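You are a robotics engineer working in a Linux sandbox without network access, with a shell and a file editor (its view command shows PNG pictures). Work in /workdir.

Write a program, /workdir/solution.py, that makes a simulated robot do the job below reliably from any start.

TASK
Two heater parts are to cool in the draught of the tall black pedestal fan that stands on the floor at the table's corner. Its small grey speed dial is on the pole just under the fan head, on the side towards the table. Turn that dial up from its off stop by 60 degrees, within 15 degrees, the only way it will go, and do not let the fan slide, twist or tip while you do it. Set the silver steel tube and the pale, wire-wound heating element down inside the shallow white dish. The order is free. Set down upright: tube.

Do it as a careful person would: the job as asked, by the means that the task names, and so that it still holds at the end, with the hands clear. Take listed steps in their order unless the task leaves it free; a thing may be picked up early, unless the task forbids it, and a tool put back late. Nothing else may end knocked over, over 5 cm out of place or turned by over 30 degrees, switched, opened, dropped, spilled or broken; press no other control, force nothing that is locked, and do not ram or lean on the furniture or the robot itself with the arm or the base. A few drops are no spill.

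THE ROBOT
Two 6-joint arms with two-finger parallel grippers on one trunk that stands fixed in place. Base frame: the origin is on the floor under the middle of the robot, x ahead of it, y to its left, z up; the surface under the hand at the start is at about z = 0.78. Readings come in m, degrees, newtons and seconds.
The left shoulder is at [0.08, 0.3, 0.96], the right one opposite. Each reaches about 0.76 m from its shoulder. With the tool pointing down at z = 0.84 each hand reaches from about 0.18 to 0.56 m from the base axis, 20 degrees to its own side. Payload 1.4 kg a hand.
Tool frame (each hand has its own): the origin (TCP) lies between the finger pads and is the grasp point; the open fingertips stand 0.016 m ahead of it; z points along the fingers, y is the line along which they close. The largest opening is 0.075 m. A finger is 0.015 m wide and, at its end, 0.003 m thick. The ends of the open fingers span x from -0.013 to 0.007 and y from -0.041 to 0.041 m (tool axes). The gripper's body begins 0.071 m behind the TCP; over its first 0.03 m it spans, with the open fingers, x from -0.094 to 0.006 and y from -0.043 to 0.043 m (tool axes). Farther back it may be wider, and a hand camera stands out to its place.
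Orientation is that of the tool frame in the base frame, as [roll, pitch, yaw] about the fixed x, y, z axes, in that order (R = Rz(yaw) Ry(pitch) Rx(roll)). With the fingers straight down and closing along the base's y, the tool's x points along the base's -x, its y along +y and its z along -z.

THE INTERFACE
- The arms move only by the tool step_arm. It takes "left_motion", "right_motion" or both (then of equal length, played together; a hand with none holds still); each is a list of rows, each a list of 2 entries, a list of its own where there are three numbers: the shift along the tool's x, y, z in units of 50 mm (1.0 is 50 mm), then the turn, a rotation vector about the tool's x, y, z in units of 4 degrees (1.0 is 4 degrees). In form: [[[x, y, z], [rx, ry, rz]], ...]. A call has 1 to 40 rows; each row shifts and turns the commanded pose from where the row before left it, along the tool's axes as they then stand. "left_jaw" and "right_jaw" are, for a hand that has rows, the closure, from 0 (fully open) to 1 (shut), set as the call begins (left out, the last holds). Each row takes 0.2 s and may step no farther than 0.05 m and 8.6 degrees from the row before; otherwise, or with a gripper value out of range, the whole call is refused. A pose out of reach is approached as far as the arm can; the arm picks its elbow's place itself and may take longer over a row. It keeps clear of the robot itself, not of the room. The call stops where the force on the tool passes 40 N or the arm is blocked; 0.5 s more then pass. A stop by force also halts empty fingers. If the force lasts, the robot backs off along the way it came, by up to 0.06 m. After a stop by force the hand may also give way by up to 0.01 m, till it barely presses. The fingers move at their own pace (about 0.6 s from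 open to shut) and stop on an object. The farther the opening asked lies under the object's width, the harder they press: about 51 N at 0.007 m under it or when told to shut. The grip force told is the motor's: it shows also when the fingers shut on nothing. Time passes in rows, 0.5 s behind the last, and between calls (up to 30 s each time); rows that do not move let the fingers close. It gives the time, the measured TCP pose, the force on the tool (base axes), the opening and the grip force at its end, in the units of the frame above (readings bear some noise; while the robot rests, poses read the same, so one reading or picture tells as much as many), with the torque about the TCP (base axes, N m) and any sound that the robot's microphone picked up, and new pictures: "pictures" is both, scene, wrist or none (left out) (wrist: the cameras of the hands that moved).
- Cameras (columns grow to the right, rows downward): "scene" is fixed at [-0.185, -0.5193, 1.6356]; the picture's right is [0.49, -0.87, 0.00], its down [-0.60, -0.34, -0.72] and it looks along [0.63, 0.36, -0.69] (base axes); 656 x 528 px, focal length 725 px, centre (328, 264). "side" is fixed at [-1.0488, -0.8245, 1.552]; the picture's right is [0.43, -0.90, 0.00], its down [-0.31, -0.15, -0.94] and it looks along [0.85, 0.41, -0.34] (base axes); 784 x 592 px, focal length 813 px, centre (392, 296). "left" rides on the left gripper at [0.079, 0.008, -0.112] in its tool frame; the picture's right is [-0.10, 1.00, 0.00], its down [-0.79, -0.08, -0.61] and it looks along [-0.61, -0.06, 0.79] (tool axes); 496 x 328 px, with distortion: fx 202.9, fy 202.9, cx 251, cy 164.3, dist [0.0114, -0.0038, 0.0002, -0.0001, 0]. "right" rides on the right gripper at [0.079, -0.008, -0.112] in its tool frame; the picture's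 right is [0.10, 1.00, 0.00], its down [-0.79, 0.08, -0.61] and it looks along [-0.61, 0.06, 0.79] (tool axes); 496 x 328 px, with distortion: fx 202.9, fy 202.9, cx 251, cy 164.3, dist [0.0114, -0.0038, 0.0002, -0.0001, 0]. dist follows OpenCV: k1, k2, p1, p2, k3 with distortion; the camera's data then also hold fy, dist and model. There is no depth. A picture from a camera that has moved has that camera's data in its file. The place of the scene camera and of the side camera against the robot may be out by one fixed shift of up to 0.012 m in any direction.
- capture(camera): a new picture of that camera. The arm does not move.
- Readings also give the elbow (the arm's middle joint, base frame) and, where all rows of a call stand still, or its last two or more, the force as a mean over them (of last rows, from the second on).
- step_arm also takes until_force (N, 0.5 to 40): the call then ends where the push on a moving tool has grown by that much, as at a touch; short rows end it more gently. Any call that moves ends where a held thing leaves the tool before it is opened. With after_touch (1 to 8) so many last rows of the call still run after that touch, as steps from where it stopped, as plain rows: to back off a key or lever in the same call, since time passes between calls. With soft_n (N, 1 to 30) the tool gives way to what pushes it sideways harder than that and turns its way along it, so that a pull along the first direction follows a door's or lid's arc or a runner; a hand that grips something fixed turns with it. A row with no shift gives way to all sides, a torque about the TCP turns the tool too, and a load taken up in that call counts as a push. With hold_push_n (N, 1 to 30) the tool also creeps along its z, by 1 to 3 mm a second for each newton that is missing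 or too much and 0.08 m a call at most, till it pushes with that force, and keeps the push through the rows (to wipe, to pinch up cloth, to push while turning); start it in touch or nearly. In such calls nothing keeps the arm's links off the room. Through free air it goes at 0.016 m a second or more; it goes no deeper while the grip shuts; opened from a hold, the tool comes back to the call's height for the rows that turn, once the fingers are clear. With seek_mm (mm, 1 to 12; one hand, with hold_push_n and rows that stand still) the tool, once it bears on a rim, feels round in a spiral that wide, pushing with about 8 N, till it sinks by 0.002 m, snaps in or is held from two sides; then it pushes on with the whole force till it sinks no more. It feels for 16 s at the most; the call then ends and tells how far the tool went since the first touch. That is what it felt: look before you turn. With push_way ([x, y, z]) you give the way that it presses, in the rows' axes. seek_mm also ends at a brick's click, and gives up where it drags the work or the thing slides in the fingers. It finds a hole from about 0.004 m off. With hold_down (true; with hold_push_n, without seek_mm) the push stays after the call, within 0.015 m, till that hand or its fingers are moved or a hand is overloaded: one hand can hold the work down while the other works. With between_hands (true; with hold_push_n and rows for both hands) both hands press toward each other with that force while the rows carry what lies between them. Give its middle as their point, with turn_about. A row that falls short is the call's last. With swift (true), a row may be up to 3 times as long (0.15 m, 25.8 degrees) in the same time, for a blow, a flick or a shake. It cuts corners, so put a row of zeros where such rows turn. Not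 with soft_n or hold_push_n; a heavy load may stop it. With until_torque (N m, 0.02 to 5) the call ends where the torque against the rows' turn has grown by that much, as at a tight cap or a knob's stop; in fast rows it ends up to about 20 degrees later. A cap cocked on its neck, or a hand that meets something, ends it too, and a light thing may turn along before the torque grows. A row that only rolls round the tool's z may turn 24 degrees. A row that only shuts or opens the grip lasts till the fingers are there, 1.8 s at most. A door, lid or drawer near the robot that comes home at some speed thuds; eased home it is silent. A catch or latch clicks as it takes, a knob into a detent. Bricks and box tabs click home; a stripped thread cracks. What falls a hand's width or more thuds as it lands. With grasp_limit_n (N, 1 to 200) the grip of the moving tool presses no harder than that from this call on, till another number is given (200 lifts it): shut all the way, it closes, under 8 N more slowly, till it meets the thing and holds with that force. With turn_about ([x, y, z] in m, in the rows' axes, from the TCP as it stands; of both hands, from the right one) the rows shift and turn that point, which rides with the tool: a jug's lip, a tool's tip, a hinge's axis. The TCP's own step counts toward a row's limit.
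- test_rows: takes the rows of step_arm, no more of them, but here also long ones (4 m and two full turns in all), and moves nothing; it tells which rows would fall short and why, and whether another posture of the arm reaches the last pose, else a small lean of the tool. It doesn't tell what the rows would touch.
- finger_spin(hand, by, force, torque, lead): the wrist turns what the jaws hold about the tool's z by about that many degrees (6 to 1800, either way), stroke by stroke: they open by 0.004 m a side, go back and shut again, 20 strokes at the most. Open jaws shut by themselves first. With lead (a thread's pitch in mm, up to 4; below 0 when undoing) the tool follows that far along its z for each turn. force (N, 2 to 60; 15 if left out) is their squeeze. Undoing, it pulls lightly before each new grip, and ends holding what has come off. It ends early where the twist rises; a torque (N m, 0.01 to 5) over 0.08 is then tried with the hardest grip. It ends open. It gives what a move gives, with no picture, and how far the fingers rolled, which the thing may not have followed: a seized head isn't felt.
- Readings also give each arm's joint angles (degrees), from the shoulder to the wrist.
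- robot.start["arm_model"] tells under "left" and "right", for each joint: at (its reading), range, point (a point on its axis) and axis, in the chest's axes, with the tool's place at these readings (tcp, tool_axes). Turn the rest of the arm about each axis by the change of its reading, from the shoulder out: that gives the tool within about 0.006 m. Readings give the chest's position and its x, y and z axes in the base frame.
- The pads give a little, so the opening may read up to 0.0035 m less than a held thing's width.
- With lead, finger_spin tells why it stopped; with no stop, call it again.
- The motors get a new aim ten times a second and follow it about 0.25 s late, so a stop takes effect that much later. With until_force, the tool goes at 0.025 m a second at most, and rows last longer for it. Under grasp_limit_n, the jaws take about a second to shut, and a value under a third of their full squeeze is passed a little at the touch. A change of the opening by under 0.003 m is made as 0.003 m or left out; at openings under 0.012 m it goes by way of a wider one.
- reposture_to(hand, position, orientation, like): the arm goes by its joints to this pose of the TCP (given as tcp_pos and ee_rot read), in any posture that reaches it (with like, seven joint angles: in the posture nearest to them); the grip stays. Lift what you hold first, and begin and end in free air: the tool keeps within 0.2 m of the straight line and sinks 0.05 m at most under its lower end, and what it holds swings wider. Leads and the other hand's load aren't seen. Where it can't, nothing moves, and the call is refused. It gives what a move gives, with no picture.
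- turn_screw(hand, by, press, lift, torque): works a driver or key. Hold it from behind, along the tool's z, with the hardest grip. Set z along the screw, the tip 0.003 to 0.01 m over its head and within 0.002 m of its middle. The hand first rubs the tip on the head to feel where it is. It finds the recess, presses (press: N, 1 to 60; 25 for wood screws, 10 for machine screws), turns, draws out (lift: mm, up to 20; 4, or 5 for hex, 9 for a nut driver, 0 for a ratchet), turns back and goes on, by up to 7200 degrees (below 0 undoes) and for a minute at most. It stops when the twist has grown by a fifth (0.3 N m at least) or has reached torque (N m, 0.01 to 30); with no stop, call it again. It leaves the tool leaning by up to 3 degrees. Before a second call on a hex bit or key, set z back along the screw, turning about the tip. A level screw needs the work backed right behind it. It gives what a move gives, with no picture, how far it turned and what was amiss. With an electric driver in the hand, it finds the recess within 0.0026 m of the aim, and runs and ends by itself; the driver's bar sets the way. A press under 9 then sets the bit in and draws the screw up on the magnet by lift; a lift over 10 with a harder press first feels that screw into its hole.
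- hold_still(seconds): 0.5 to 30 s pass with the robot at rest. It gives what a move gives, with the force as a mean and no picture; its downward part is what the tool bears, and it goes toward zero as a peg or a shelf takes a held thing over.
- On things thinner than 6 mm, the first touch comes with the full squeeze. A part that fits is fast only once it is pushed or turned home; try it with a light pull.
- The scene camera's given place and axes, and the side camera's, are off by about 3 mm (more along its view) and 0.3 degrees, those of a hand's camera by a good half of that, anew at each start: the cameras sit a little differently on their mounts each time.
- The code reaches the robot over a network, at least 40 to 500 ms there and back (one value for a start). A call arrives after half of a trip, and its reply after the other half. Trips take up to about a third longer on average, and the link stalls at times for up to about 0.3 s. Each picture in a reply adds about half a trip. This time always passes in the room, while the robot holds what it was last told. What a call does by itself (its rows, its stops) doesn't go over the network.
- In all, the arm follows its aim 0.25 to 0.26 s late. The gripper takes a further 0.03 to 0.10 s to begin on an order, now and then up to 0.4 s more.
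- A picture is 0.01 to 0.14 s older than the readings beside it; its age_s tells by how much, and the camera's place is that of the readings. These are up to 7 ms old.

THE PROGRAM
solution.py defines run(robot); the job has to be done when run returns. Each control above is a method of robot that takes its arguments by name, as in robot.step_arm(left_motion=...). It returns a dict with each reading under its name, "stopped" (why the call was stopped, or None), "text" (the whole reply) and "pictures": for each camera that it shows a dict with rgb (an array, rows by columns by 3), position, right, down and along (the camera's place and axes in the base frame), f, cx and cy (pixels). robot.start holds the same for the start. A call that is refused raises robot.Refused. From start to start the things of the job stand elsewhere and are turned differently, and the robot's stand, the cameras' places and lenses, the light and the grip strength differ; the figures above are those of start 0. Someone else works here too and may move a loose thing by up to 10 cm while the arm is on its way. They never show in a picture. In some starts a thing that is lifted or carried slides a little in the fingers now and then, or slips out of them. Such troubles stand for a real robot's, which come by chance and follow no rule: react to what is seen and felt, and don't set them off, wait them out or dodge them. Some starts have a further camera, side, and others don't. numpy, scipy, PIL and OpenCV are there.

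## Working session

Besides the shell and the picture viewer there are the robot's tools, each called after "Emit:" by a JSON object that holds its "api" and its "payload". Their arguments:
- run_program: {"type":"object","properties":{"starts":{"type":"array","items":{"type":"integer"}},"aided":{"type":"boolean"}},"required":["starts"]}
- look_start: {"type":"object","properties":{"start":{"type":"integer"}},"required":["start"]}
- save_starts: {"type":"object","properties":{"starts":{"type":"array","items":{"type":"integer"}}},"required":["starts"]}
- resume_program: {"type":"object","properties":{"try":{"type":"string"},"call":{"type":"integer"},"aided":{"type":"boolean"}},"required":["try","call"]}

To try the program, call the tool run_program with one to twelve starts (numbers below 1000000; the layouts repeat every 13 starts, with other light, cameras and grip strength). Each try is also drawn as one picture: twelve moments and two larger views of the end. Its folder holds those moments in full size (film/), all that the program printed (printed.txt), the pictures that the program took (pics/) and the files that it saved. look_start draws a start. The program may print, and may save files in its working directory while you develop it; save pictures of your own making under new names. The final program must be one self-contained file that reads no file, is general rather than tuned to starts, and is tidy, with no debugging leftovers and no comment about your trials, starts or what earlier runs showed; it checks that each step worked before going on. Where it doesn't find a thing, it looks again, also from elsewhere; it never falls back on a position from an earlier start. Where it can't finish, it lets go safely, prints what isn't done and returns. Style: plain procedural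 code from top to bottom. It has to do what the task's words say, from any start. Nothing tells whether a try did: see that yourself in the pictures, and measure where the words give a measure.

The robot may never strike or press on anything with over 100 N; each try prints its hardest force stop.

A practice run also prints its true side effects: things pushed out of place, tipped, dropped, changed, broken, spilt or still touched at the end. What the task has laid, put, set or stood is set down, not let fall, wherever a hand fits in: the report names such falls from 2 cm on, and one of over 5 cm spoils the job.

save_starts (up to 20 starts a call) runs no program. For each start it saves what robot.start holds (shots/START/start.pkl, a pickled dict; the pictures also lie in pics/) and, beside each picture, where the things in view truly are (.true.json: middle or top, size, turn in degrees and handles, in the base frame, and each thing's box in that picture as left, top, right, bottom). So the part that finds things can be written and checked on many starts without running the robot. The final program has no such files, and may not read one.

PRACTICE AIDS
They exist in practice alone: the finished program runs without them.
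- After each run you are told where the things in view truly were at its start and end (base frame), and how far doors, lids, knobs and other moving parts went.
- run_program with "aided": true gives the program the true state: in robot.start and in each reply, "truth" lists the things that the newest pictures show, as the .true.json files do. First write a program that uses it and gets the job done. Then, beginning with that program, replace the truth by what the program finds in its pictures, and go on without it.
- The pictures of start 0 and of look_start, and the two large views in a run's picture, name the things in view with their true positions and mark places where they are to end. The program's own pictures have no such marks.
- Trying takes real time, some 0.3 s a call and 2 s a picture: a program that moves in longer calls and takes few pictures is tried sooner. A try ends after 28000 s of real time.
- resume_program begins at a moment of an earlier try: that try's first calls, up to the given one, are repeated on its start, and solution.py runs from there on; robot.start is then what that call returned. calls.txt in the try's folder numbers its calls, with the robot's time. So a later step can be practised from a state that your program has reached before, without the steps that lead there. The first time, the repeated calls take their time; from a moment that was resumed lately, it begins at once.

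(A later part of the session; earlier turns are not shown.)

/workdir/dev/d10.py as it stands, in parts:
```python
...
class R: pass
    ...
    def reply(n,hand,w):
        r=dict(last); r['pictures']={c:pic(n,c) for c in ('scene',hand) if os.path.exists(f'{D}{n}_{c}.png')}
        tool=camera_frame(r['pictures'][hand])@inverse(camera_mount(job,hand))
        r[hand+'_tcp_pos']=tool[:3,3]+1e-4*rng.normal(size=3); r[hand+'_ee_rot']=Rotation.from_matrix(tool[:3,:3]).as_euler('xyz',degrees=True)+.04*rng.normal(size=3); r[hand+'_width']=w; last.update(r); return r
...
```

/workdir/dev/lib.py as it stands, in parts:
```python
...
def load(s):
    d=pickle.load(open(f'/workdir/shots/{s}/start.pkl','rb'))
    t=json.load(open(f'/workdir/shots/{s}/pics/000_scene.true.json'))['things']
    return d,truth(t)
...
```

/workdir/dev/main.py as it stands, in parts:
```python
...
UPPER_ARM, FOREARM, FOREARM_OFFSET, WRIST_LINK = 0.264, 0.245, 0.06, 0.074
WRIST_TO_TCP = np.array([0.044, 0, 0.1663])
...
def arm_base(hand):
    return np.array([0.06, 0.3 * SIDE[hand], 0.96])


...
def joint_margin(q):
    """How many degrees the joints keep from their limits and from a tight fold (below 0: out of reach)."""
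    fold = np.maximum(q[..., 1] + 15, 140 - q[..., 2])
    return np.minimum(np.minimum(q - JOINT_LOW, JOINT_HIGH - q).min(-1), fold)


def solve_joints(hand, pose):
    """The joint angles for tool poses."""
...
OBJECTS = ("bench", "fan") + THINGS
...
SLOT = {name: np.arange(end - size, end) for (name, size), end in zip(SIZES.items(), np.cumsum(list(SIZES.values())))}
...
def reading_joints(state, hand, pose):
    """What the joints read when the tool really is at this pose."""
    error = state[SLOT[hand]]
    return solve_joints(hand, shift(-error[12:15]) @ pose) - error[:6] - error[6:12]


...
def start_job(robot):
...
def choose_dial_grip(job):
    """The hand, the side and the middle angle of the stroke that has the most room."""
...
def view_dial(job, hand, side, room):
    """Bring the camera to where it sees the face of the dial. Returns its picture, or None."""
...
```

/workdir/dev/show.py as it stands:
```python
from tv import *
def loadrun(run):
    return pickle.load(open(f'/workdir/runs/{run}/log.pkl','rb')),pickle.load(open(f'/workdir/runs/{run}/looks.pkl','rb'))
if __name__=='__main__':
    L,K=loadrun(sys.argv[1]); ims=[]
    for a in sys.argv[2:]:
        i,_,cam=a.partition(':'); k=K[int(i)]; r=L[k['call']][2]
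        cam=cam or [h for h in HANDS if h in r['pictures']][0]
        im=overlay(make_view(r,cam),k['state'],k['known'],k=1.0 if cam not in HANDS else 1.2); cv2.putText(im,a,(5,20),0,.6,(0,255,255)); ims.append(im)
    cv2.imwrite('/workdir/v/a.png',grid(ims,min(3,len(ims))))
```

Emit:
{"api": "run_program", "payload": {"starts": [69,70,71,72,73,74,75,76,77,78,79,80]}}

```text
start 69: the program ran to its end; ended at 285 s after 100 calls; force stops 0; side effects: none; picture: runs/035_start69/film.png
truly, at the start (base frame, m): second line fan speed dial middle [0.623, 0.06, 0.955], turned to 0.0 degrees (shut 0.0, open 180.0); returned heating element middle [0.613, -0.339, 0.795], turned -10.0 degrees; counting dish top [0.672, -0.492, 0.784], turned -92.0 degrees; sample heater tube middle [0.441, -0.475, 0.827], turned 76.0 degrees; counting dish middle [0.672, -0.492, 0.797], turned -92.0 degrees
truly, at the end (base frame, m): second line fan speed dial middle [0.623, 0.06, 0.955], turned to 59.9 degrees (shut 0.0, open 180.0); returned heating element middle [0.678, -0.464, 0.799], turned -2.0 degrees; counting dish top [0.672, -0.492, 0.784], turned -92.0 degrees; sample heater tube middle [0.658, -0.536, 0.831], turned 128.0 degrees; counting dish middle [0.672, -0.492, 0.797], turned -92.0 degrees
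truly, parts that move: second line fan speed dial turns from 0 (shut) to 180 (open) degrees: 0 at the start, 0 to 59.9 on the way, 59.9 at the end; second line fan rotor turns from 0 (shut) to 360 (open) degrees: -0 at the start, -0 to 139646 on the way, 139646 at the end; second line fan head turns from -12 (shut) to 16 (open) degrees: 0.1 at the start, 0.1 to 0.7 on the way, 0.7 at the end
Done: both parts are in the dish and the dial is turned up.

start 70: the program ran to its end; ended at 344 s after 112 calls; force stops 0; side effects: none; picture: runs/035_start70/film.png
truly, at the start (base frame, m): second line fan speed dial middle [0.773, 0.31, 0.955], turned to 0.0 degrees (shut 0.0, open 180.0); returned heating element middle [0.595, -0.252, 0.795], turned 42.0 degrees; counting dish top [0.755, -0.187, 0.784], turned -105.0 degrees; sample heater tube middle [0.451, -0.307, 0.827], turned -74.0 degrees; counting dish middle [0.755, -0.187, 0.797], turned -105.0 degrees
truly, at the end (base frame, m): second line fan speed dial middle [0.773, 0.31, 0.955], turned to 60.0 degrees (shut 0.0, open 180.0); returned heating element middle [0.752, -0.218, 0.799], turned -1.0 degrees; counting dish top [0.755, -0.187, 0.784], turned -105.0 degrees; sample heater tube middle [0.749, -0.138, 0.831], turned 4.0 degrees; counting dish middle [0.755, -0.187, 0.797], turned -105.0 degrees
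truly, parts that move: second line fan speed dial turns from 0 (shut) to 180 (open) degrees: 0 at the start, 0 to 60.1 on the way, 60 at the end; second line fan head turns from -12 (shut) to 16 (open) degrees: 0.1 at the start, 0.1 to 0.7 on the way, 0.7 at the end; second line fan rotor turns from 0 (shut) to 360 (open) degrees: -0 at the start, -0 to 154702 on the way, 154702 at the end
Done: both parts are in the dish and the dial is turned up.

start 71: the program ran to its end; ended at 308 s after 103 calls; force stops 0; side effects: none; picture: runs/035_start71/film.png
truly, at the start (base frame, m): second line fan speed dial middle [0.624, -0.469, 0.955], turned to 0.0 degrees (shut 0.0, open 180.0); returned heating element middle [0.189, -0.627, 0.795], turned 18.0 degrees; counting dish top [0.339, -0.817, 0.784], turned -134.0 degrees; sample heater tube middle [0.134, -0.554, 0.827], turned -130.0 degrees; counting dish middle [0.339, -0.817, 0.797], turned -134.0 degrees
truly, at the end (base frame, m): second line fan speed dial middle [0.624, -0.469, 0.955], turned to 59.9 degrees (shut 0.0, open 180.0); returned heating element middle [0.359, -0.804, 0.799], turned -42.0 degrees; counting dish top [0.339, -0.817, 0.784], turned -134.0 degrees; sample heater tube middle [0.297, -0.839, 0.831], turned 156.0 degrees; counting dish middle [0.339, -0.817, 0.797], turned -134.0 degrees
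truly, parts that move: second line fan speed dial turns from 0 (shut) to 180 (open) degrees: 0 at the start, 0 to 59.9 on the way, 59.9 at the end; second line fan rotor turns from 0 (shut) to 360 (open) degrees: -0 at the start, -0 to 213442 on the way, 213442 at the end; second line fan head turns from -12 (shut) to 16 (open) degrees: 0.1 at the start, 0.1 to 0.9 on the way, 0.9 at the end
Done: both parts are in the dish and the dial is turned up.

start 72: the program ran to its end; ended at 281 s after 104 calls; force stops 0; side effects: none; picture: runs/035_start72/film.png
truly, at the start (base frame, m): second line fan speed dial middle [0.723, 0.16, 0.955], turned to 0.0 degrees (shut 0.0, open 180.0); returned heating element middle [0.564, -0.289, 0.795], turned 65.0 degrees; counting dish top [0.752, -0.4, 0.784], turned 34.0 degrees; sample heater tube middle [0.477, -0.392, 0.827], turned -32.0 degrees; counting dish middle [0.752, -0.4, 0.797], turned 34.0 degrees
truly, at the end (base frame, m): second line fan speed dial middle [0.723, 0.16, 0.955], turned to 60.0 degrees (shut 0.0, open 180.0); returned heating element middle [0.739, -0.414, 0.799], turned -15.0 degrees; counting dish top [0.752, -0.4, 0.784], turned 34.0 degrees; sample heater tube middle [0.777, -0.361, 0.831], turned 19.0 degrees; counting dish middle [0.752, -0.4, 0.797], turned 34.0 degrees
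truly, parts that move: second line fan speed dial turns from 0 (shut) to 180 (open) degrees: 0 at the start, 0 to 60 on the way, 60 at the end; second line fan head turns from -12 (shut) to 16 (open) degrees: 0.1 at the start, 0.1 to 0.7 on the way, 0.7 at the end; second line fan rotor turns from 0 (shut) to 360 (open) degrees: -0 at the start, -0 to 135026 on the way, 135026 at the end
Done: both parts are in the dish and the dial is turned up.

start 73: the program ran to its end; ended at 450 s after 144 calls; force stops 0; side effects: none; picture: runs/035_start73/film.png
truly, at the start (base frame, m): second line fan speed dial middle [0.673, 0.16, 0.955], turned to 0.0 degrees (shut 0.0, open 180.0); returned heating element middle [0.357, -0.251, 0.795], turned -175.0 degrees; counting dish top [0.61, -0.414, 0.784], turned 179.0 degrees; sample heater tube middle [0.386, -0.435, 0.827], turned -140.0 degrees; counting dish middle [0.61, -0.414, 0.797], turned 179.0 degrees
truly, at the end (base frame, m): second line fan speed dial middle [0.673, 0.16, 0.955], turned to 60.0 degrees (shut 0.0, open 180.0); returned heating element middle [0.589, -0.417, 0.799], turned 129.0 degrees; counting dish top [0.61, -0.414, 0.784], turned 179.0 degrees; sample heater tube middle [0.656, -0.393, 0.831], turned 72.0 degrees; counting dish middle [0.61, -0.414, 0.797], turned 179.0 degrees
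truly, parts that move: second line fan speed dial turns from 0 (shut) to 180 (open) degrees: 0 at the start, 0 to 60.5 on the way, 60 at the end; second line fan head turns from -12 (shut) to 16 (open) degrees: 0.1 at the start, 0.1 to 0.8 on the way, 0.8 at the end; second line fan rotor turns from 0 (shut) to 360 (open) degrees: -0 at the start, -0 to 175327 on the way, 175327 at the end
Done: both parts are in the dish and the dial is turned up.

start 74: the program ran to its end; ended at 277 s after 102 calls; force stops 0; side effects: none; picture: runs/035_start74/film.png
truly, at the start (base frame, m): second line fan speed dial middle [0.623, 0.06, 0.955], turned to 0.0 degrees (shut 0.0, open 180.0); returned heating element middle [0.436, -0.337, 0.795], turned 13.0 degrees; counting dish top [0.619, -0.423, 0.784], turned -120.0 degrees; sample heater tube middle [0.472, -0.46, 0.827], turned 127.0 degrees; counting dish middle [0.619, -0.423, 0.797], turned -120.0 degrees
truly, at the end (base frame, m): second line fan speed dial middle [0.623, 0.06, 0.955], turned to 60.2 degrees (shut 0.0, open 180.0); returned heating element middle [0.636, -0.402, 0.799], turned -30.0 degrees; counting dish top [0.619, -0.423, 0.784], turned -120.0 degrees; sample heater tube middle [0.585, -0.447, 0.831], turned 134.0 degrees; counting dish middle [0.619, -0.423, 0.797], turned -120.0 degrees; second line fan rotor middle [0.701, -0.074, 1.167], turned to 191455.7 degrees (shut 0.0, open 360.0); second line fan head middle [0.691, -0.058, 1.167], turned to 0.8 degrees (shut -12.0, open 16.0)
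truly, parts that move: second line fan speed dial turns from 0 (shut) to 180 (open) degrees: 0 at the start, 0 to 60.7 on the way, 60.2 at the end; second line fan rotor turns from 0 (shut) to 360 (open) degrees: -0 at the start, -0 to 191456 on the way, 191456 at the end; second line fan head turns from -12 (shut) to 16 (open) degrees: 0.1 at the start, 0.1 to 0.8 on the way, 0.8 at the end
Done: both parts are in the dish and the dial is turned up.

start 75: the program ran to its end; ended at 281 s after 104 calls; force stops 0; side effects: none; picture: runs/035_start75/film.png
truly, at the start (base frame, m): second line fan speed dial middle [0.623, 0.16, 0.955], turned to 0.0 degrees (shut 0.0, open 180.0); returned heating element middle [0.348, -0.253, 0.795], turned 82.0 degrees; counting dish top [0.553, -0.425, 0.784], turned 8.0 degrees; sample heater tube middle [0.517, -0.268, 0.827], turned -56.0 degrees; counting dish middle [0.553, -0.425, 0.797], turned 8.0 degrees
truly, at the end (base frame, m): second line fan speed dial middle [0.623, 0.16, 0.955], turned to 60.1 degrees (shut 0.0, open 180.0); returned heating element middle [0.538, -0.422, 0.799], turned 43.0 degrees; counting dish top [0.553, -0.425, 0.784], turned 8.0 degrees; sample heater tube middle [0.606, -0.447, 0.831], turned -97.0 degrees; counting dish middle [0.553, -0.425, 0.797], turned 8.0 degrees
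truly, parts that move: second line fan speed dial turns from 0 (shut) to 180 (open) degrees: 0 at the start, 0 to 61.2 on the way, 60.1 at the end; second line fan rotor turns from 0 (shut) to 360 (open) degrees: -0 at the start, -0 to 149174 on the way, 149174 at the end; second line fan head turns from -12 (shut) to 16 (open) degrees: 0.1 at the start, 0.1 to 0.7 on the way, 0.7 at the end
Done: both parts are in the dish and the dial is turned up.

start 76: the program ran to its end; ended at 438 s after 135 calls; force stops 0; side effects: none; picture: runs/035_start76/film.png
truly, at the start (base frame, m): second line fan speed dial middle [0.623, 0.06, 0.955], turned to 0.0 degrees (shut 0.0, open 180.0); returned heating element middle [0.436, -0.466, 0.795], turned 31.0 degrees; counting dish top [0.655, -0.44, 0.784], turned 7.0 degrees; sample heater tube middle [0.315, -0.493, 0.827], turned 134.0 degrees; counting dish middle [0.655, -0.44, 0.797], turned 7.0 degrees
truly, at the end (base frame, m): second line fan speed dial middle [0.623, 0.06, 0.955], turned to 60.2 degrees (shut 0.0, open 180.0); returned heating element middle [0.647, -0.453, 0.799], turned 164.0 degrees; counting dish top [0.655, -0.44, 0.784], turned 7.0 degrees; sample heater tube middle [0.705, -0.405, 0.831], turned -113.0 degrees; counting dish middle [0.655, -0.44, 0.797], turned 7.0 degrees
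truly, parts that move: second line fan speed dial turns from 0 (shut) to 180 (open) degrees: 0 at the start, 0 to 60.9 on the way, 60.2 at the end; second line fan rotor turns from 0 (shut) to 360 (open) degrees: -0 at the start, -0 to 143647 on the way, 143647 at the end; second line fan head turns from -12 (shut) to 16 (open) degrees: 0.1 at the start, 0.1 to 0.7 on the way, 0.7 at the end
Done: both parts are in the dish and the dial is turned up.

start 77: the program ran to its end; ended at 346 s after 112 calls; force stops 0; side effects: none; picture: runs/035_start77/film.png
truly, at the start (base frame, m): second line fan speed dial middle [0.773, 0.31, 0.955], turned to 0.0 degrees (shut 0.0, open 180.0); returned heating element middle [0.562, -0.087, 0.795], turned -167.0 degrees; counting dish top [0.76, -0.25, 0.784], turned -99.0 degrees; sample heater tube middle [0.531, -0.153, 0.827], turned -27.0 degrees; counting dish middle [0.76, -0.25, 0.797], turned -99.0 degrees
truly, at the end (base frame, m): second line fan speed dial middle [0.773, 0.31, 0.955], turned to 59.9 degrees (shut 0.0, open 180.0); returned heating element middle [0.759, -0.287, 0.799], turned 172.0 degrees; counting dish top [0.76, -0.25, 0.784], turned -99.0 degrees; sample heater tube middle [0.762, -0.203, 0.831], turned -11.0 degrees; counting dish middle [0.76, -0.25, 0.797], turned -99.0 degrees
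truly, parts that move: second line fan speed dial turns from 0 (shut) to 180 (open) degrees: 0 at the start, 0 to 59.9 on the way, 59.9 at the end; second line fan head turns from -12 (shut) to 16 (open) degrees: 0.1 at the start, 0.1 to 0.8 on the way, 0.8 at the end; second line fan rotor turns from 0 (shut) to 360 (open) degrees: -0 at the start, -0 to 163158 on the way, 163158 at the end
Done: both parts are in the dish and the dial is turned up.

start 78: the program ran to its end; ended at 311 s after 108 calls; force stops 0; side effects: none; picture: runs/035_start78/film.png
truly, at the start (base frame, m): second line fan speed dial middle [0.623, 0.11, 0.955], turned to 0.0 degrees (shut 0.0, open 180.0); returned heating element middle [0.329, -0.287, 0.795], turned 2.0 degrees; counting dish top [0.539, -0.433, 0.784], turned 97.0 degrees; sample heater tube middle [0.292, -0.361, 0.827], turned 96.0 degrees; counting dish middle [0.539, -0.433, 0.797], turned 97.0 degrees
truly, at the end (base frame, m): second line fan speed dial middle [0.623, 0.11, 0.955], turned to 60.1 degrees (shut 0.0, open 180.0); returned heating element middle [0.543, -0.463, 0.799], turned 7.0 degrees; counting dish top [0.539, -0.433, 0.784], turned 97.0 degrees; sample heater tube middle [0.513, -0.395, 0.831], turned -103.0 degrees; counting dish middle [0.539, -0.433, 0.797], turned 97.0 degrees
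truly, parts that move: second line fan speed dial turns from 0 (shut) to 180 (open) degrees: 0 at the start, 0 to 60.4 on the way, 60.1 at the end; second line fan rotor turns from 0 (shut) to 360 (open) degrees: -0 at the start, -0 to 176853 on the way, 176853 at the end; second line fan head turns from -12 (shut) to 16 (open) degrees: 0.1 at the start, 0.1 to 0.6 on the way, 0.6 at the end
Done: both parts are in the dish and the dial is turned up.

start 79: the program ran to its end; ended at 303 s after 82 calls; force stops 0; side effects: none; picture: runs/035_start79/film.png
truly, at the start (base frame, m): second line fan speed dial middle [0.573, 0.01, 0.955], turned to 0.0 degrees (shut 0.0, open 180.0); returned heating element middle [0.319, -0.424, 0.795], turned 7.0 degrees; counting dish top [0.752, -0.483, 0.784], turned 166.0 degrees; sample heater tube middle [0.421, -0.545, 0.827], turned -158.0 degrees; counting dish middle [0.752, -0.483, 0.797], turned 166.0 degrees
truly, at the end (base frame, m): second line fan speed dial middle [0.573, 0.01, 0.955], turned to 0.0 degrees (shut 0.0, open 180.0); returned heating element middle [0.741, -0.457, 0.799], turned 170.0 degrees; counting dish top [0.752, -0.483, 0.784], turned 166.0 degrees; sample heater tube middle [0.733, -0.51, 0.831], turned -97.0 degrees
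truly, parts that move: second line fan speed dial turns from 0 (shut) to 180 (open) degrees: 0 at the start, 0 to 0 on the way, 0 at the end; second line fan rotor turns from 0 (shut) to 360 (open) degrees: -0 at the start, -0 to -0 on the way, -0 at the end; second line fan head turns from -12 (shut) to 16 (open) degrees: 0.1 at the start, 0.1 to 0.1 on the way, 0.1 at the end
Not done: the dial was not found

start 80: the program ran to its end; ended at 285 s after 101 calls; force stops 0; side effects: none; picture: runs/035_start80/film.png
truly, at the start (base frame, m): second line fan speed dial middle [0.573, 0.11, 0.955], turned to 0.0 degrees (shut 0.0, open 180.0); returned heating element middle [0.354, -0.353, 0.795], turned 135.0 degrees; counting dish top [0.599, -0.406, 0.784], turned -97.0 degrees; sample heater tube middle [0.459, -0.402, 0.827], turned -125.0 degrees; counting dish middle [0.599, -0.406, 0.797], turned -97.0 degrees
truly, at the end (base frame, m): second line fan speed dial middle [0.573, 0.11, 0.955], turned to 59.8 degrees (shut 0.0, open 180.0); returned heating element middle [0.603, -0.379, 0.799], turned 137.0 degrees; counting dish top [0.599, -0.406, 0.784], turned -97.0 degrees; sample heater tube middle [0.576, -0.443, 0.831], turned -150.0 degrees; counting dish middle [0.599, -0.406, 0.797], turned -97.0 degrees; second line fan rotor middle [0.651, -0.024, 1.167], turned to 207213.2 degrees (shut 0.0, open 360.0); second line fan head middle [0.641, -0.008, 1.167], turned to 0.9 degrees (shut -12.0, open 16.0)
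truly, parts that move: second line fan speed dial turns from 0 (shut) to 180 (open) degrees: 0 at the start, 0 to 59.8 on the way, 59.8 at the end; second line fan rotor turns from 0 (shut) to 360 (open) degrees: -0 at the start, -0 to 207213 on the way, 207213 at the end; second line fan head turns from -12 (shut) to 16 (open) degrees: 0.1 at the start, 0.1 to 0.9 on the way, 0.9 at the end
Done: both parts are in the dish and the dial is turned up.
```

```bash
cd /workdir; ls runs/035_start79/pics/*.png | xargs -n1 basename | tr '\n' ' '; tail -22 runs/035_start79/calls.txt; cat mont.py
```

```text
000_left.png 000_right.png 000_scene.png 000_side.png 003_left.png 006_right.png 006_scene.png 011_right.png 013_right.png 019_right.png 019_scene.png 022_right.png 022_scene.png 033_right.png 033_scene.png 039_right.png 039_scene.png 043_right.png 046_right.png 051_right.png 051_scene.png 053_right.png 053_scene.png 063_right.png 063_scene.png 069_right.png 069_scene.png 072_right.png 075_right.png 079_right.png 079_scene.png 081_right.png 081_scene.png 091_right.png 091_scene.png 096_right.png 096_scene.png 099_right.png 099_scene.png 61 240.6 s step_arm
62 243.4 s step_arm
63 244.4 s step_arm
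64 250.7 s step_arm
65 251.6 s step_arm
66 257.3 s step_arm
67 258.9 s step_arm
68 260.7 s step_arm
69 262.3 s step_arm
70 263.9 s step_arm
71 265.4 s step_arm
72 267.0 s step_arm
73 268.0 s step_arm
74 269.0 s step_arm
75 272.2 s step_arm
76 275.0 s step_arm
77 276.6 s step_arm
78 281.6 s step_arm
79 282.7 s step_arm
80 286.5 s step_arm
81 294.1 s step_arm
82 303.1 s step_arm
import pickle, numpy as np, sys, cv2
cam=sys.argv[1]; out=sys.argv[2]; ss=[int(a) for a in sys.argv[3:]]
ims=[]
for s in ss:
    d=pickle.load(open(f'shots/{s}/start.pkl','rb'))
    if cam not in d['pictures']: continue
    im=d['pictures'][cam]['rgb'][:,:,::-1].copy()
    cv2.putText(im,str(s),(5,25),0,0.9,(0,255,255),2)
    ims.append(im)
H=max(i.shape[0] for i in ims); W=max(i.shape[1] for i in ims)
n=3
M=np.zeros((H*((len(ims)+n-1)//n),W*n,3),np.uint8)
for k,i in enumerate(ims):
    M[k//n*H:k//n*H+i.shape[0],k%n*W:k%n*W+i.shape[1]]=i
cv2.imwrite(out,M)
```

View /workdir/runs/035_start79/film.png

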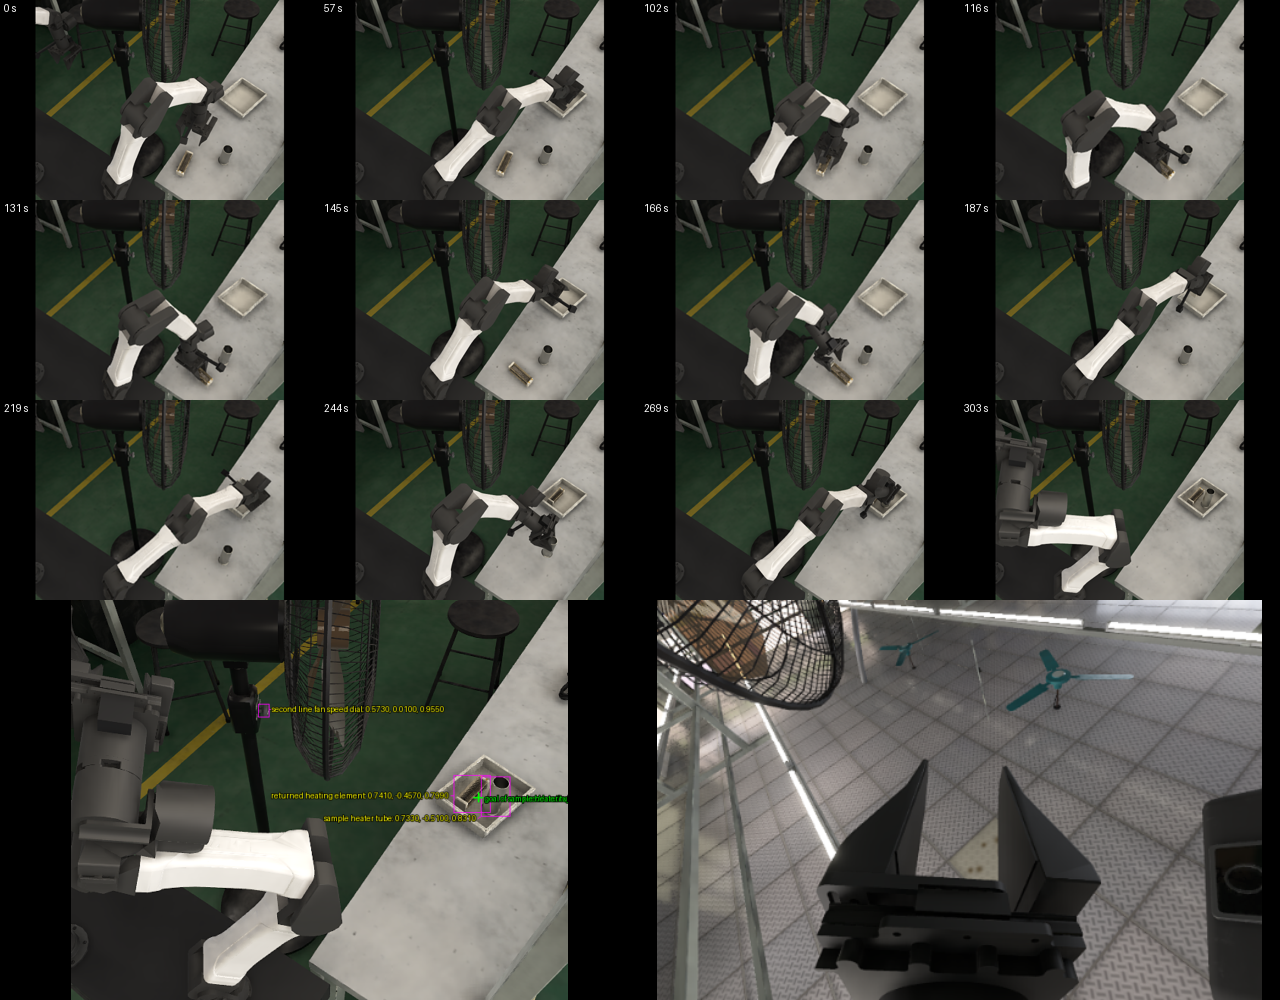

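```bash
cd /workdir; cat > solution.py <<'EOF'
import pickle
def run(robot):
    r=robot.start; pickle.dump(r,open('reply.pkl','wb')); print(r['text'])
EOF
cat runs/035_start79/pics/099_right.json | head -c 900; ls runs/035_start79/film; cat runs/035_start79/printed.txt
```

```text
{"position": [0.0795, -0.1907, 1.2827], "right": [-0.6183, 0.7242, 0.3055], "down": [-0.4902, -0.6591, 0.5702], "along": [0.6143, 0.2028, 0.7625], "f": 202.9, "cx": 251.0, "cy": 164.3, "fy": 202.9, "dist": [0.0114, -0.0038, 0.0002, -0.0001, 0], "model": "radial", "age_s": 0.043}00_0s.png
01_57s.png
02_102s.png
03_116s.png
04_131s.png
05_145s.png
06_166s.png
07_187s.png
08_219s.png
09_244s.png
10_269s.png
11_303s.png
Not done: the dial was not found
```

Emit:
{"api": "resume_program", "payload": {"try": "035_start79", "call": 80, "aided": true}}

```text
start 79: the program ran to its end; ended at 287 s after 0 calls; force stops 0; side effects: none; picture: runs/036_start79/film.png
truly, at the start (base frame, m): second line fan speed dial middle [0.573, 0.01, 0.955], turned to 0.0 degrees (shut 0.0, open 180.0); returned heating element middle [0.319, -0.424, 0.795], turned 7.0 degrees; counting dish top [0.752, -0.483, 0.784], turned 166.0 degrees; sample heater tube middle [0.421, -0.545, 0.827], turned -158.0 degrees; counting dish middle [0.752, -0.483, 0.797], turned 166.0 degrees
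truly, at the end (base frame, m): second line fan speed dial middle [0.573, 0.01, 0.955], turned to 0.0 degrees (shut 0.0, open 180.0); returned heating element middle [0.741, -0.457, 0.799], turned 170.0 degrees; counting dish top [0.752, -0.483, 0.784], turned 166.0 degrees; sample heater tube middle [0.733, -0.51, 0.831], turned -97.0 degrees; counting dish middle [0.752, -0.483, 0.797], turned 166.0 degrees; second line fan rotor middle [0.65, -0.123, 1.17], turned to -0.0 degrees (shut 0.0, open 360.0)
truly, parts that move: second line fan speed dial turns from 0 (shut) to 180 (open) degrees: 0 at the start, 0 to 0 on the way, 0 at the end; second line fan rotor turns from 0 (shut) to 360 (open) degrees: -0 at the start, -0 to -0 on the way, -0 at the end; second line fan head turns from -12 (shut) to 16 (open) degrees: 0.1 at the start, 0.1 to 0.1 on the way, 0.1 at the end
t: 286.5
left_tcp_pos: [0.3542, 0.2815, 1.1333]
left_ee_rot: [-170.4, 44.8, 163.9]
left_contact_force: [1.1, 0.2, -0.7]
left_mean force: [0.31, -0.26, 0.26]
left_ft_torque: [0.0, 0.02, 0.01]
left_width: 0.0749
left_finger_force: 0.0
left_joint angles: [-8.2, -14.0, 0.0, 88.8, 66.3, 64.0, -18.9]
left_elbow: [0.016, 0.294, 1.2159]
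right_tcp_pos: [0.6988, -0.4997, 0.9436]
right_ee_rot: [126.0, -10.0, 79.2]
right_contact_force: [0.7, -0.3, 1.5]
right_mean force: [1.76, -0.68, 1.57]
right_ft_torque: [0.09, 0.05, -0.01]
right_width: 0.0437
right_finger_force: 0.0
right_joint angles: [-25.3, 55.9, 0.0, 54.9, 16.5, 72.5, 89.4]
right_elbow: [0.2761, -0.4019, 1.108]
right joints allow a turn about the tool's z of: [20.0, -210.0]
chest position: [-0.0002, -0.0001, 0.96]
chest axes: [[1.0, 0.0, 0.0], [0.0, 1.0, 0.0], [0.0, 0.0, 1.0]]
```

Emit:
{"api": "resume_program", "payload": {"try": "035_start79", "call": 81, "aided": true}}

```text
start 79: the program ran to its end; ended at 294 s after 0 calls; force stops 0; side effects: none; picture: runs/037_start79/film.png
truly, at the start (base frame, m): second line fan speed dial middle [0.573, 0.01, 0.955], turned to 0.0 degrees (shut 0.0, open 180.0); returned heating element middle [0.319, -0.424, 0.795], turned 7.0 degrees; counting dish top [0.752, -0.483, 0.784], turned 166.0 degrees; sample heater tube middle [0.421, -0.545, 0.827], turned -158.0 degrees; counting dish middle [0.752, -0.483, 0.797], turned 166.0 degrees
truly, at the end (base frame, m): second line fan speed dial middle [0.573, 0.01, 0.955], turned to 0.0 degrees (shut 0.0, open 180.0); returned heating element middle [0.741, -0.457, 0.799], turned 170.0 degrees; counting dish top [0.752, -0.483, 0.784], turned 166.0 degrees; sample heater tube middle [0.733, -0.51, 0.831], turned -97.0 degrees
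truly, parts that move: second line fan speed dial turns from 0 (shut) to 180 (open) degrees: 0 at the start, 0 to 0 on the way, 0 at the end; second line fan rotor turns from 0 (shut) to 360 (open) degrees: -0 at the start, -0 to -0 on the way, -0 at the end
t: 294.1
left_tcp_pos: [0.3541, 0.2815, 1.1333]
left_ee_rot: [-170.4, 44.8, 163.9]
left_contact_force: [1.1, 0.2, -0.7]
left_ft_torque: [0.01, -0.02, 0.05]
left_width: 0.0749
left_finger_force: 0.0
left_joint angles: [-8.2, -14.0, 0.0, 88.8, 66.3, 64.0, -18.9]
left_elbow: [0.0162, 0.2939, 1.2161]
right_tcp_pos: [0.1692, -0.1618, 1.3813]
right_ee_rot: [62.5, 58.6, 100.8]
right_contact_force: [0.3, 1.5, -3.2]
right_ft_torque: [-0.12, 0.1, 0.05]
right_width: 0.0437
right_finger_force: 0.0
right_joint angles: [128.8, -41.0, 0.0, 108.7, -83.5, 165.5, -77.9]
right_elbow: [0.1559, -0.4188, 1.1591]
right hand out of reach, approached as far as the arm can: row 31 (row 31: joint 4 at its end (1 is at the shoulder); short by 0.014 m and 8.0 degrees)
right joints allow a turn about the tool's z of: [20.0, -50.0]
chest position: [-0.0002, -0.0001, 0.96]
chest axes: [[1.0, 0.0, 0.0], [0.0, 1.0, 0.0], [0.0, 0.0, 1.0]]
```

Emit:
{"api": "resume_program", "payload": {"try": "035_start79", "call": 82, "aided": true}}

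```text
start 79: the program ran to its end; ended at 303 s after 0 calls; force stops 0; side effects: none; picture: runs/038_start79/film.png
truly, at the start (base frame, m): second line fan speed dial middle [0.573, 0.01, 0.955], turned to 0.0 degrees (shut 0.0, open 180.0); returned heating element middle [0.319, -0.424, 0.795], turned 7.0 degrees; counting dish top [0.752, -0.483, 0.784], turned 166.0 degrees; sample heater tube middle [0.421, -0.545, 0.827], turned -158.0 degrees; counting dish middle [0.752, -0.483, 0.797], turned 166.0 degrees
truly, at the end (base frame, m): second line fan speed dial middle [0.573, 0.01, 0.955], turned to 0.0 degrees (shut 0.0, open 180.0); returned heating element middle [0.741, -0.457, 0.799], turned 170.0 degrees; counting dish top [0.752, -0.483, 0.784], turned 166.0 degrees; sample heater tube middle [0.733, -0.51, 0.831], turned -97.0 degrees
truly, parts that move: second line fan speed dial turns from 0 (shut) to 180 (open) degrees: 0 at the start, 0 to 0 on the way, 0 at the end; second line fan rotor turns from 0 (shut) to 360 (open) degrees: -0 at the start, -0 to -0 on the way, -0 at the end
t: 303.1
left_tcp_pos: [0.3541, 0.2815, 1.1333]
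left_ee_rot: [-170.4, 44.8, 163.9]
left_contact_force: [1.1, 0.2, -0.7]
left_mean force: [0.28, -0.25, 0.26]
left_ft_torque: [0.0, 0.02, 0.01]
left_width: 0.0749
left_finger_force: 0.0
left_joint angles: [-8.2, -14.0, 0.0, 88.8, 66.3, 64.0, -19.0]
left_elbow: [0.016, 0.294, 1.2159]
right_tcp_pos: [0.1667, -0.159, 1.384]
right_ee_rot: [57.2, 62.0, 96.0]
right_contact_force: [1.2, 0.3, -0.8]
right_mean force: [2.06, 0.1, -0.6]
right_ft_torque: [-0.52, -0.29, 0.04]
right_width: 0.0437
right_finger_force: 0.0
right_joint angles: [129.2, -40.8, 0.0, 108.4, -80.8, 164.9, -79.6]
right_elbow: [0.1561, -0.4179, 1.16]
right joints allow a turn about the tool's z of: [20.0, -50.0]
chest position: [-0.0002, -0.0001, 0.96]
chest axes: [[1.0, 0.0, 0.0], [0.0, 1.0, 0.0], [0.0, 0.0, 1.0]]
```

```bash
cd /workdir; cp final_035.py solution.py
```

```text
(no output)
```

```bash
cd /workdir/dev; cat > w1.py <<'EOF'
from show import *
import glob,os
main.debug=lambda *a,**k: None
def out_of(q):
    a,b,c=np.radians([q[...,1],q[...,1]+q[...,2],q[...,1]+q[...,2]+q[...,3]])
    return 0.02+UPPER_ARM*np.sin(a)+FOREARM*np.sin(b)-FOREARM_OFFSET*np.cos(b)+WRIST_LINK*np.sin(c)
if __name__=='__main__':
    L,K=loadrun('034_start53'); now=pickle.load(open('../runs/036_start79/reply.pkl','rb'))
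    class R: pass
    R.start=L[0][2]; paths=[]
    def follow(job,hand,poses,*a,**k): paths.append(poses)
    main.follow=follow; main.watch_fan=lambda *a: True
    for seed in range(int(sys.argv[1]),int(sys.argv[2])):
        job=start_job(R); job['reply']=now; k=K[-1]; st=k['state'].copy(); rng=job['rng']=np.random.default_rng(seed)
        st[SLOT['element']][:]=0; st[SLOT['element']]=[.741,-.457,170,.784,0,0]; st[SLOT['tube']]=[.733,-.51,0,.784,0,0]
        st[SLOT['right'][:6]]=rng.normal(size=6)*[.5,.3,.4,1.3,2.5,2.5]
        job['belief']=(st,k['before']['belief'][1]); job['known']=list(OBJECTS); paths.clear(); t=time.time()
        _,hand,side,_=choose_dial_grip(job); ok=view_dial(job,hand,side,0.035)
        if not paths: print(seed,'none'); continue
        p=paths[0]; q=solve_joints(hand,p); r=reading_joints(st,hand,p)
        w=p[:,:3,3]-p[:,:3,:3]@WRIST_TO_TCP-arm_base(hand)
        print(seed,hand,len(p),'min out %.3f'%np.hypot(w[:,0],w[:,1]).min(),'q1',q[:,0].min().round(),q[:,0].max().round(),'maxstep',np.abs(np.diff(r,axis=0)).max().round(1),'zmax',p[:,2,3].max().round(2),'margin',joint_margin(q).min().round(),'end',q[-1].round(),'%.1fs'%(time.time()-t),flush=True)
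EOF
export OMP_NUM_THREADS=1; (python w1.py 0 25 > /tmp/a0.txt & python w1.py 25 50 > /tmp/a1.txt; wait); cat /tmp/a0.txt /tmp/a1.txt
```

```text
0 right 180 min out 0.049 q1 -25.0 42.0 maxstep 360.2 zmax 1.63 margin -224.0 end [ 32.  19. 131. -56. -12. -36.] 0.3s
1 right 180 min out 0.080 q1 -25.0 56.0 maxstep 360.0 zmax 1.61 margin -217.0 end [ 36.  22. 135. -69.  -2. -43.] 0.2s
2 right 180 min out 0.124 q1 -25.0 58.0 maxstep 360.4 zmax 1.59 margin -216.0 end [ 37.  26. 137. -65.  -2. -59.] 0.2s
3 right 150 min out 0.122 q1 -24.0 48.0 maxstep 360.4 zmax 1.62 margin -213.0 end [ 27.  25. 139. -67. -22. -46.] 0.2s
4 left 90 min out 0.213 q1 -54.0 10.0 maxstep 2.4 zmax 1.14 margin 12.0 end [-54.  34. 102. -25. -76. -86.] 0.2s
5 left 90 min out 0.213 q1 -57.0 10.0 maxstep 3.7 zmax 1.14 margin 17.0 end [-52.  35. 107. -63. -69. -55.] 0.2s
6 right 180 min out 0.021 q1 -25.0 56.0 maxstep 360.7 zmax 1.6 margin -234.0 end [ 36.  17. 126. -43.   6. -37.] 0.2s
7 right 210 min out 0.229 q1 -25.0 55.0 maxstep 3.0 zmax 1.59 margin 11.0 end [ 41.  31. 133. -68.   7. -72.] 0.5s
8 right 150 min out 0.093 q1 -26.0 54.0 maxstep 360.4 zmax 1.6 margin -216.0 end [ 34.  20. 142. -68.   0. -50.] 0.3s
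9 left 90 min out 0.213 q1 -53.0 10.0 maxstep 2.7 zmax 1.14 margin 14.0 end [-53.  24. 103. -12. -63. -97.] 0.2s
10 right 180 min out 0.000 q1 -180.0 179.0 maxstep 358.2 zmax 1.41 margin -153.0 end [ 35.  12. 124. -33.  -1. -37.] 0.3s
11 right 150 min out 0.076 q1 -25.0 60.0 maxstep 360.0 zmax 1.69 margin -230.0 end [ 40.  24. 132. -66.  10. -53.] 0.2s
12 left 90 min out 0.213 q1 -58.0 10.0 maxstep 3.7 zmax 1.14 margin 14.0 end [-53.  35. 109. -65. -72. -56.] 0.2s
13 right 120 min out 0.070 q1 -25.0 55.0 maxstep 5.9 zmax 1.69 margin 11.0 end [ 34.  26. 136. -71. -14. -52.] 0.2s
14 right 180 min out 0.077 q1 -25.0 58.0 maxstep 360.3 zmax 1.59 margin -225.0 end [ 37.  23. 129. -54.   4. -46.] 0.3s
15 right 150 min out 0.071 q1 -26.0 58.0 maxstep 360.1 zmax 1.6 margin -221.0 end [ 37.  20. 134. -59.  10. -44.] 0.2s
16 left 120 min out 0.213 q1 -52.0 10.0 maxstep 2.5 zmax 1.14 margin 22.0 end [-52.  29. 109. -38. -65. -82.] 0.2s
17 right 150 min out 0.073 q1 -25.0 58.0 maxstep 360.8 zmax 1.68 margin -231.0 end [ 37.  25. 134. -59.   3. -56.] 0.2s
18 right 150 min out 0.055 q1 -25.0 53.0 maxstep 360.3 zmax 1.61 margin -224.0 end [ 33.  17. 134. -53.  -6. -40.] 0.3s
19 right 150 min out 0.054 q1 -25.0 53.0 maxstep 360.8 zmax 1.57 margin -220.0 end [ 40.  20. 129. -56.  18. -49.] 0.3s
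20 right 180 min out 0.042 q1 -25.0 45.0 maxstep 359.0 zmax 1.62 margin -227.0 end [ 35.  18. 131. -53.  -6. -35.] 0.3s
21 left 120 min out 0.213 q1 -51.0 10.0 maxstep 2.7 zmax 1.14 margin 22.0 end [-51.  28. 111. -50. -61. -78.] 0.2s
22 right 180 min out 0.071 q1 -26.0 56.0 maxstep 360.1 zmax 1.59 margin -217.0 end [ 36.  22. 131. -60.   1. -43.] 0.3s
23 right 210 min out 0.100 q1 -25.0 51.0 maxstep 360.4 zmax 1.62 margin -213.0 end [ 31.  25. 133. -65. -13. -40.] 0.2s
24 right 120 min out 0.080 q1 -25.0 58.0 maxstep 6.3 zmax 1.69 margin 16.0 end [ 37.  30. 136. -66.  -1. -65.] 0.2s
25 right 150 min out 0.069 q1 -25.0 58.0 maxstep 360.0 zmax 1.69 margin -229.0 end [ 38.  23. 138. -68.   2. -54.] 0.3s
26 left 90 min out 0.213 q1 -52.0 10.0 maxstep 2.8 zmax 1.14 margin 19.0 end [-52.  32. 114. -59. -69. -84.] 0.2s
27 right 180 min out 0.080 q1 -25.0 57.0 maxstep 360.0 zmax 1.6 margin -217.0 end [ 37.  22. 135. -70.   5. -45.] 0.2s
28 right 210 min out 0.084 q1 -26.0 51.0 maxstep 360.1 zmax 1.62 margin -218.0 end [ 30.  23. 131. -59. -15. -32.] 0.2s
29 right 180 min out 0.055 q1 -25.0 49.0 maxstep 360.1 zmax 1.58 margin -219.0 end [ 39.  20. 132. -65.  12. -49.] 0.2s
30 right 150 min out 0.046 q1 -24.0 45.0 maxstep 360.3 zmax 1.61 margin -228.0 end [ 34.  18. 130. -50.  -2. -36.] 0.2s
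31 right 150 min out 0.032 q1 -25.0 47.0 maxstep 2.8 zmax 1.6 margin 17.0 end [ 37.  17. 125. -32.  -1. -47.] 0.2s
32 left 150 min out 0.213 q1 -51.0 10.0 maxstep 1.7 zmax 1.14 margin 22.0 end [-51.  35. 113. -61. -66. -67.] 0.2s
33 right 150 min out 0.049 q1 -25.0 62.0 maxstep 360.4 zmax 1.57 margin -228.0 end [ 42.  21. 125. -52.  24. -52.] 0.2s
34 left 90 min out 0.213 q1 -51.0 10.0 maxstep 2.7 zmax 1.14 margin 22.0 end [-51.  29. 115. -47. -65. -91.] 0.2s
35 left 90 min out 0.213 q1 -57.0 10.0 maxstep 3.7 zmax 1.14 margin 17.0 end [-52.  35. 109. -67. -69. -49.] 0.2s
36 right 180 min out 0.047 q1 -26.0 44.0 maxstep 360.2 zmax 1.61 margin -224.0 end [ 34.  19. 131. -57.  -4. -37.] 0.3s
37 left 120 min out 0.213 q1 -54.0 10.0 maxstep 1.7 zmax 1.14 margin 16.0 end [-54.  35. 112. -59. -72. -85.] 0.2s
38 left 90 min out 0.213 q1 -52.0 10.0 maxstep 2.7 zmax 1.14 margin 16.0 end [-52.  33. 109. -46. -72. -84.] 0.2s
39 right 180 min out 0.102 q1 -25.0 53.0 maxstep 360.4 zmax 1.62 margin -221.0 end [ 33.  24. 133. -55. -14. -48.] 0.2s
40 left 120 min out 0.213 q1 -52.0 10.0 maxstep 3.0 zmax 1.14 margin 19.0 end [-52.  39. 111. -69. -68. -73.] 0.2s
41 left 120 min out 0.213 q1 -55.0 10.0 maxstep 2.8 zmax 1.14 margin 13.0 end [-51.  37. 110. -56. -67. -74.] 0.2s
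42 left 120 min out 0.213 q1 -52.0 10.0 maxstep 1.6 zmax 1.14 margin 21.0 end [-52.  34. 114. -61. -67. -86.] 0.2s
43 right 150 min out 0.097 q1 -25.0 50.0 maxstep 360.4 zmax 1.63 margin -217.0 end [ 29.  22. 136. -59. -27. -44.] 0.2s
44 left 150 min out 0.213 q1 -56.0 10.0 maxstep 2.1 zmax 1.14 margin 16.0 end [-52.  37. 110. -64. -65. -55.] 0.2s
45 left 120 min out 0.213 q1 -54.0 10.0 maxstep 3.0 zmax 1.14 margin 12.0 end [-54.  36. 110. -69. -76. -60.] 0.2s
46 left 120 min out 0.213 q1 -52.0 10.0 maxstep 1.7 zmax 1.14 margin 18.0 end [-52.  35. 114. -62. -70. -89.] 0.2s
47 right 150 min out 0.112 q1 -26.0 49.0 maxstep 360.4 zmax 1.63 margin -211.0 end [ 28.  24. 137. -66. -27. -42.] 0.2s
48 left 90 min out 0.213 q1 -56.0 10.0 maxstep 3.1 zmax 1.14 margin 16.0 end [-51.  35.  98. -28. -70. -75.] 0.2s
49 right 150 min out 0.001 q1 -180.0 179.0 maxstep 357.5 zmax 1.45 margin -156.0 end [ 42.  19. 130. -54.  19. -61.] 0.3s
```

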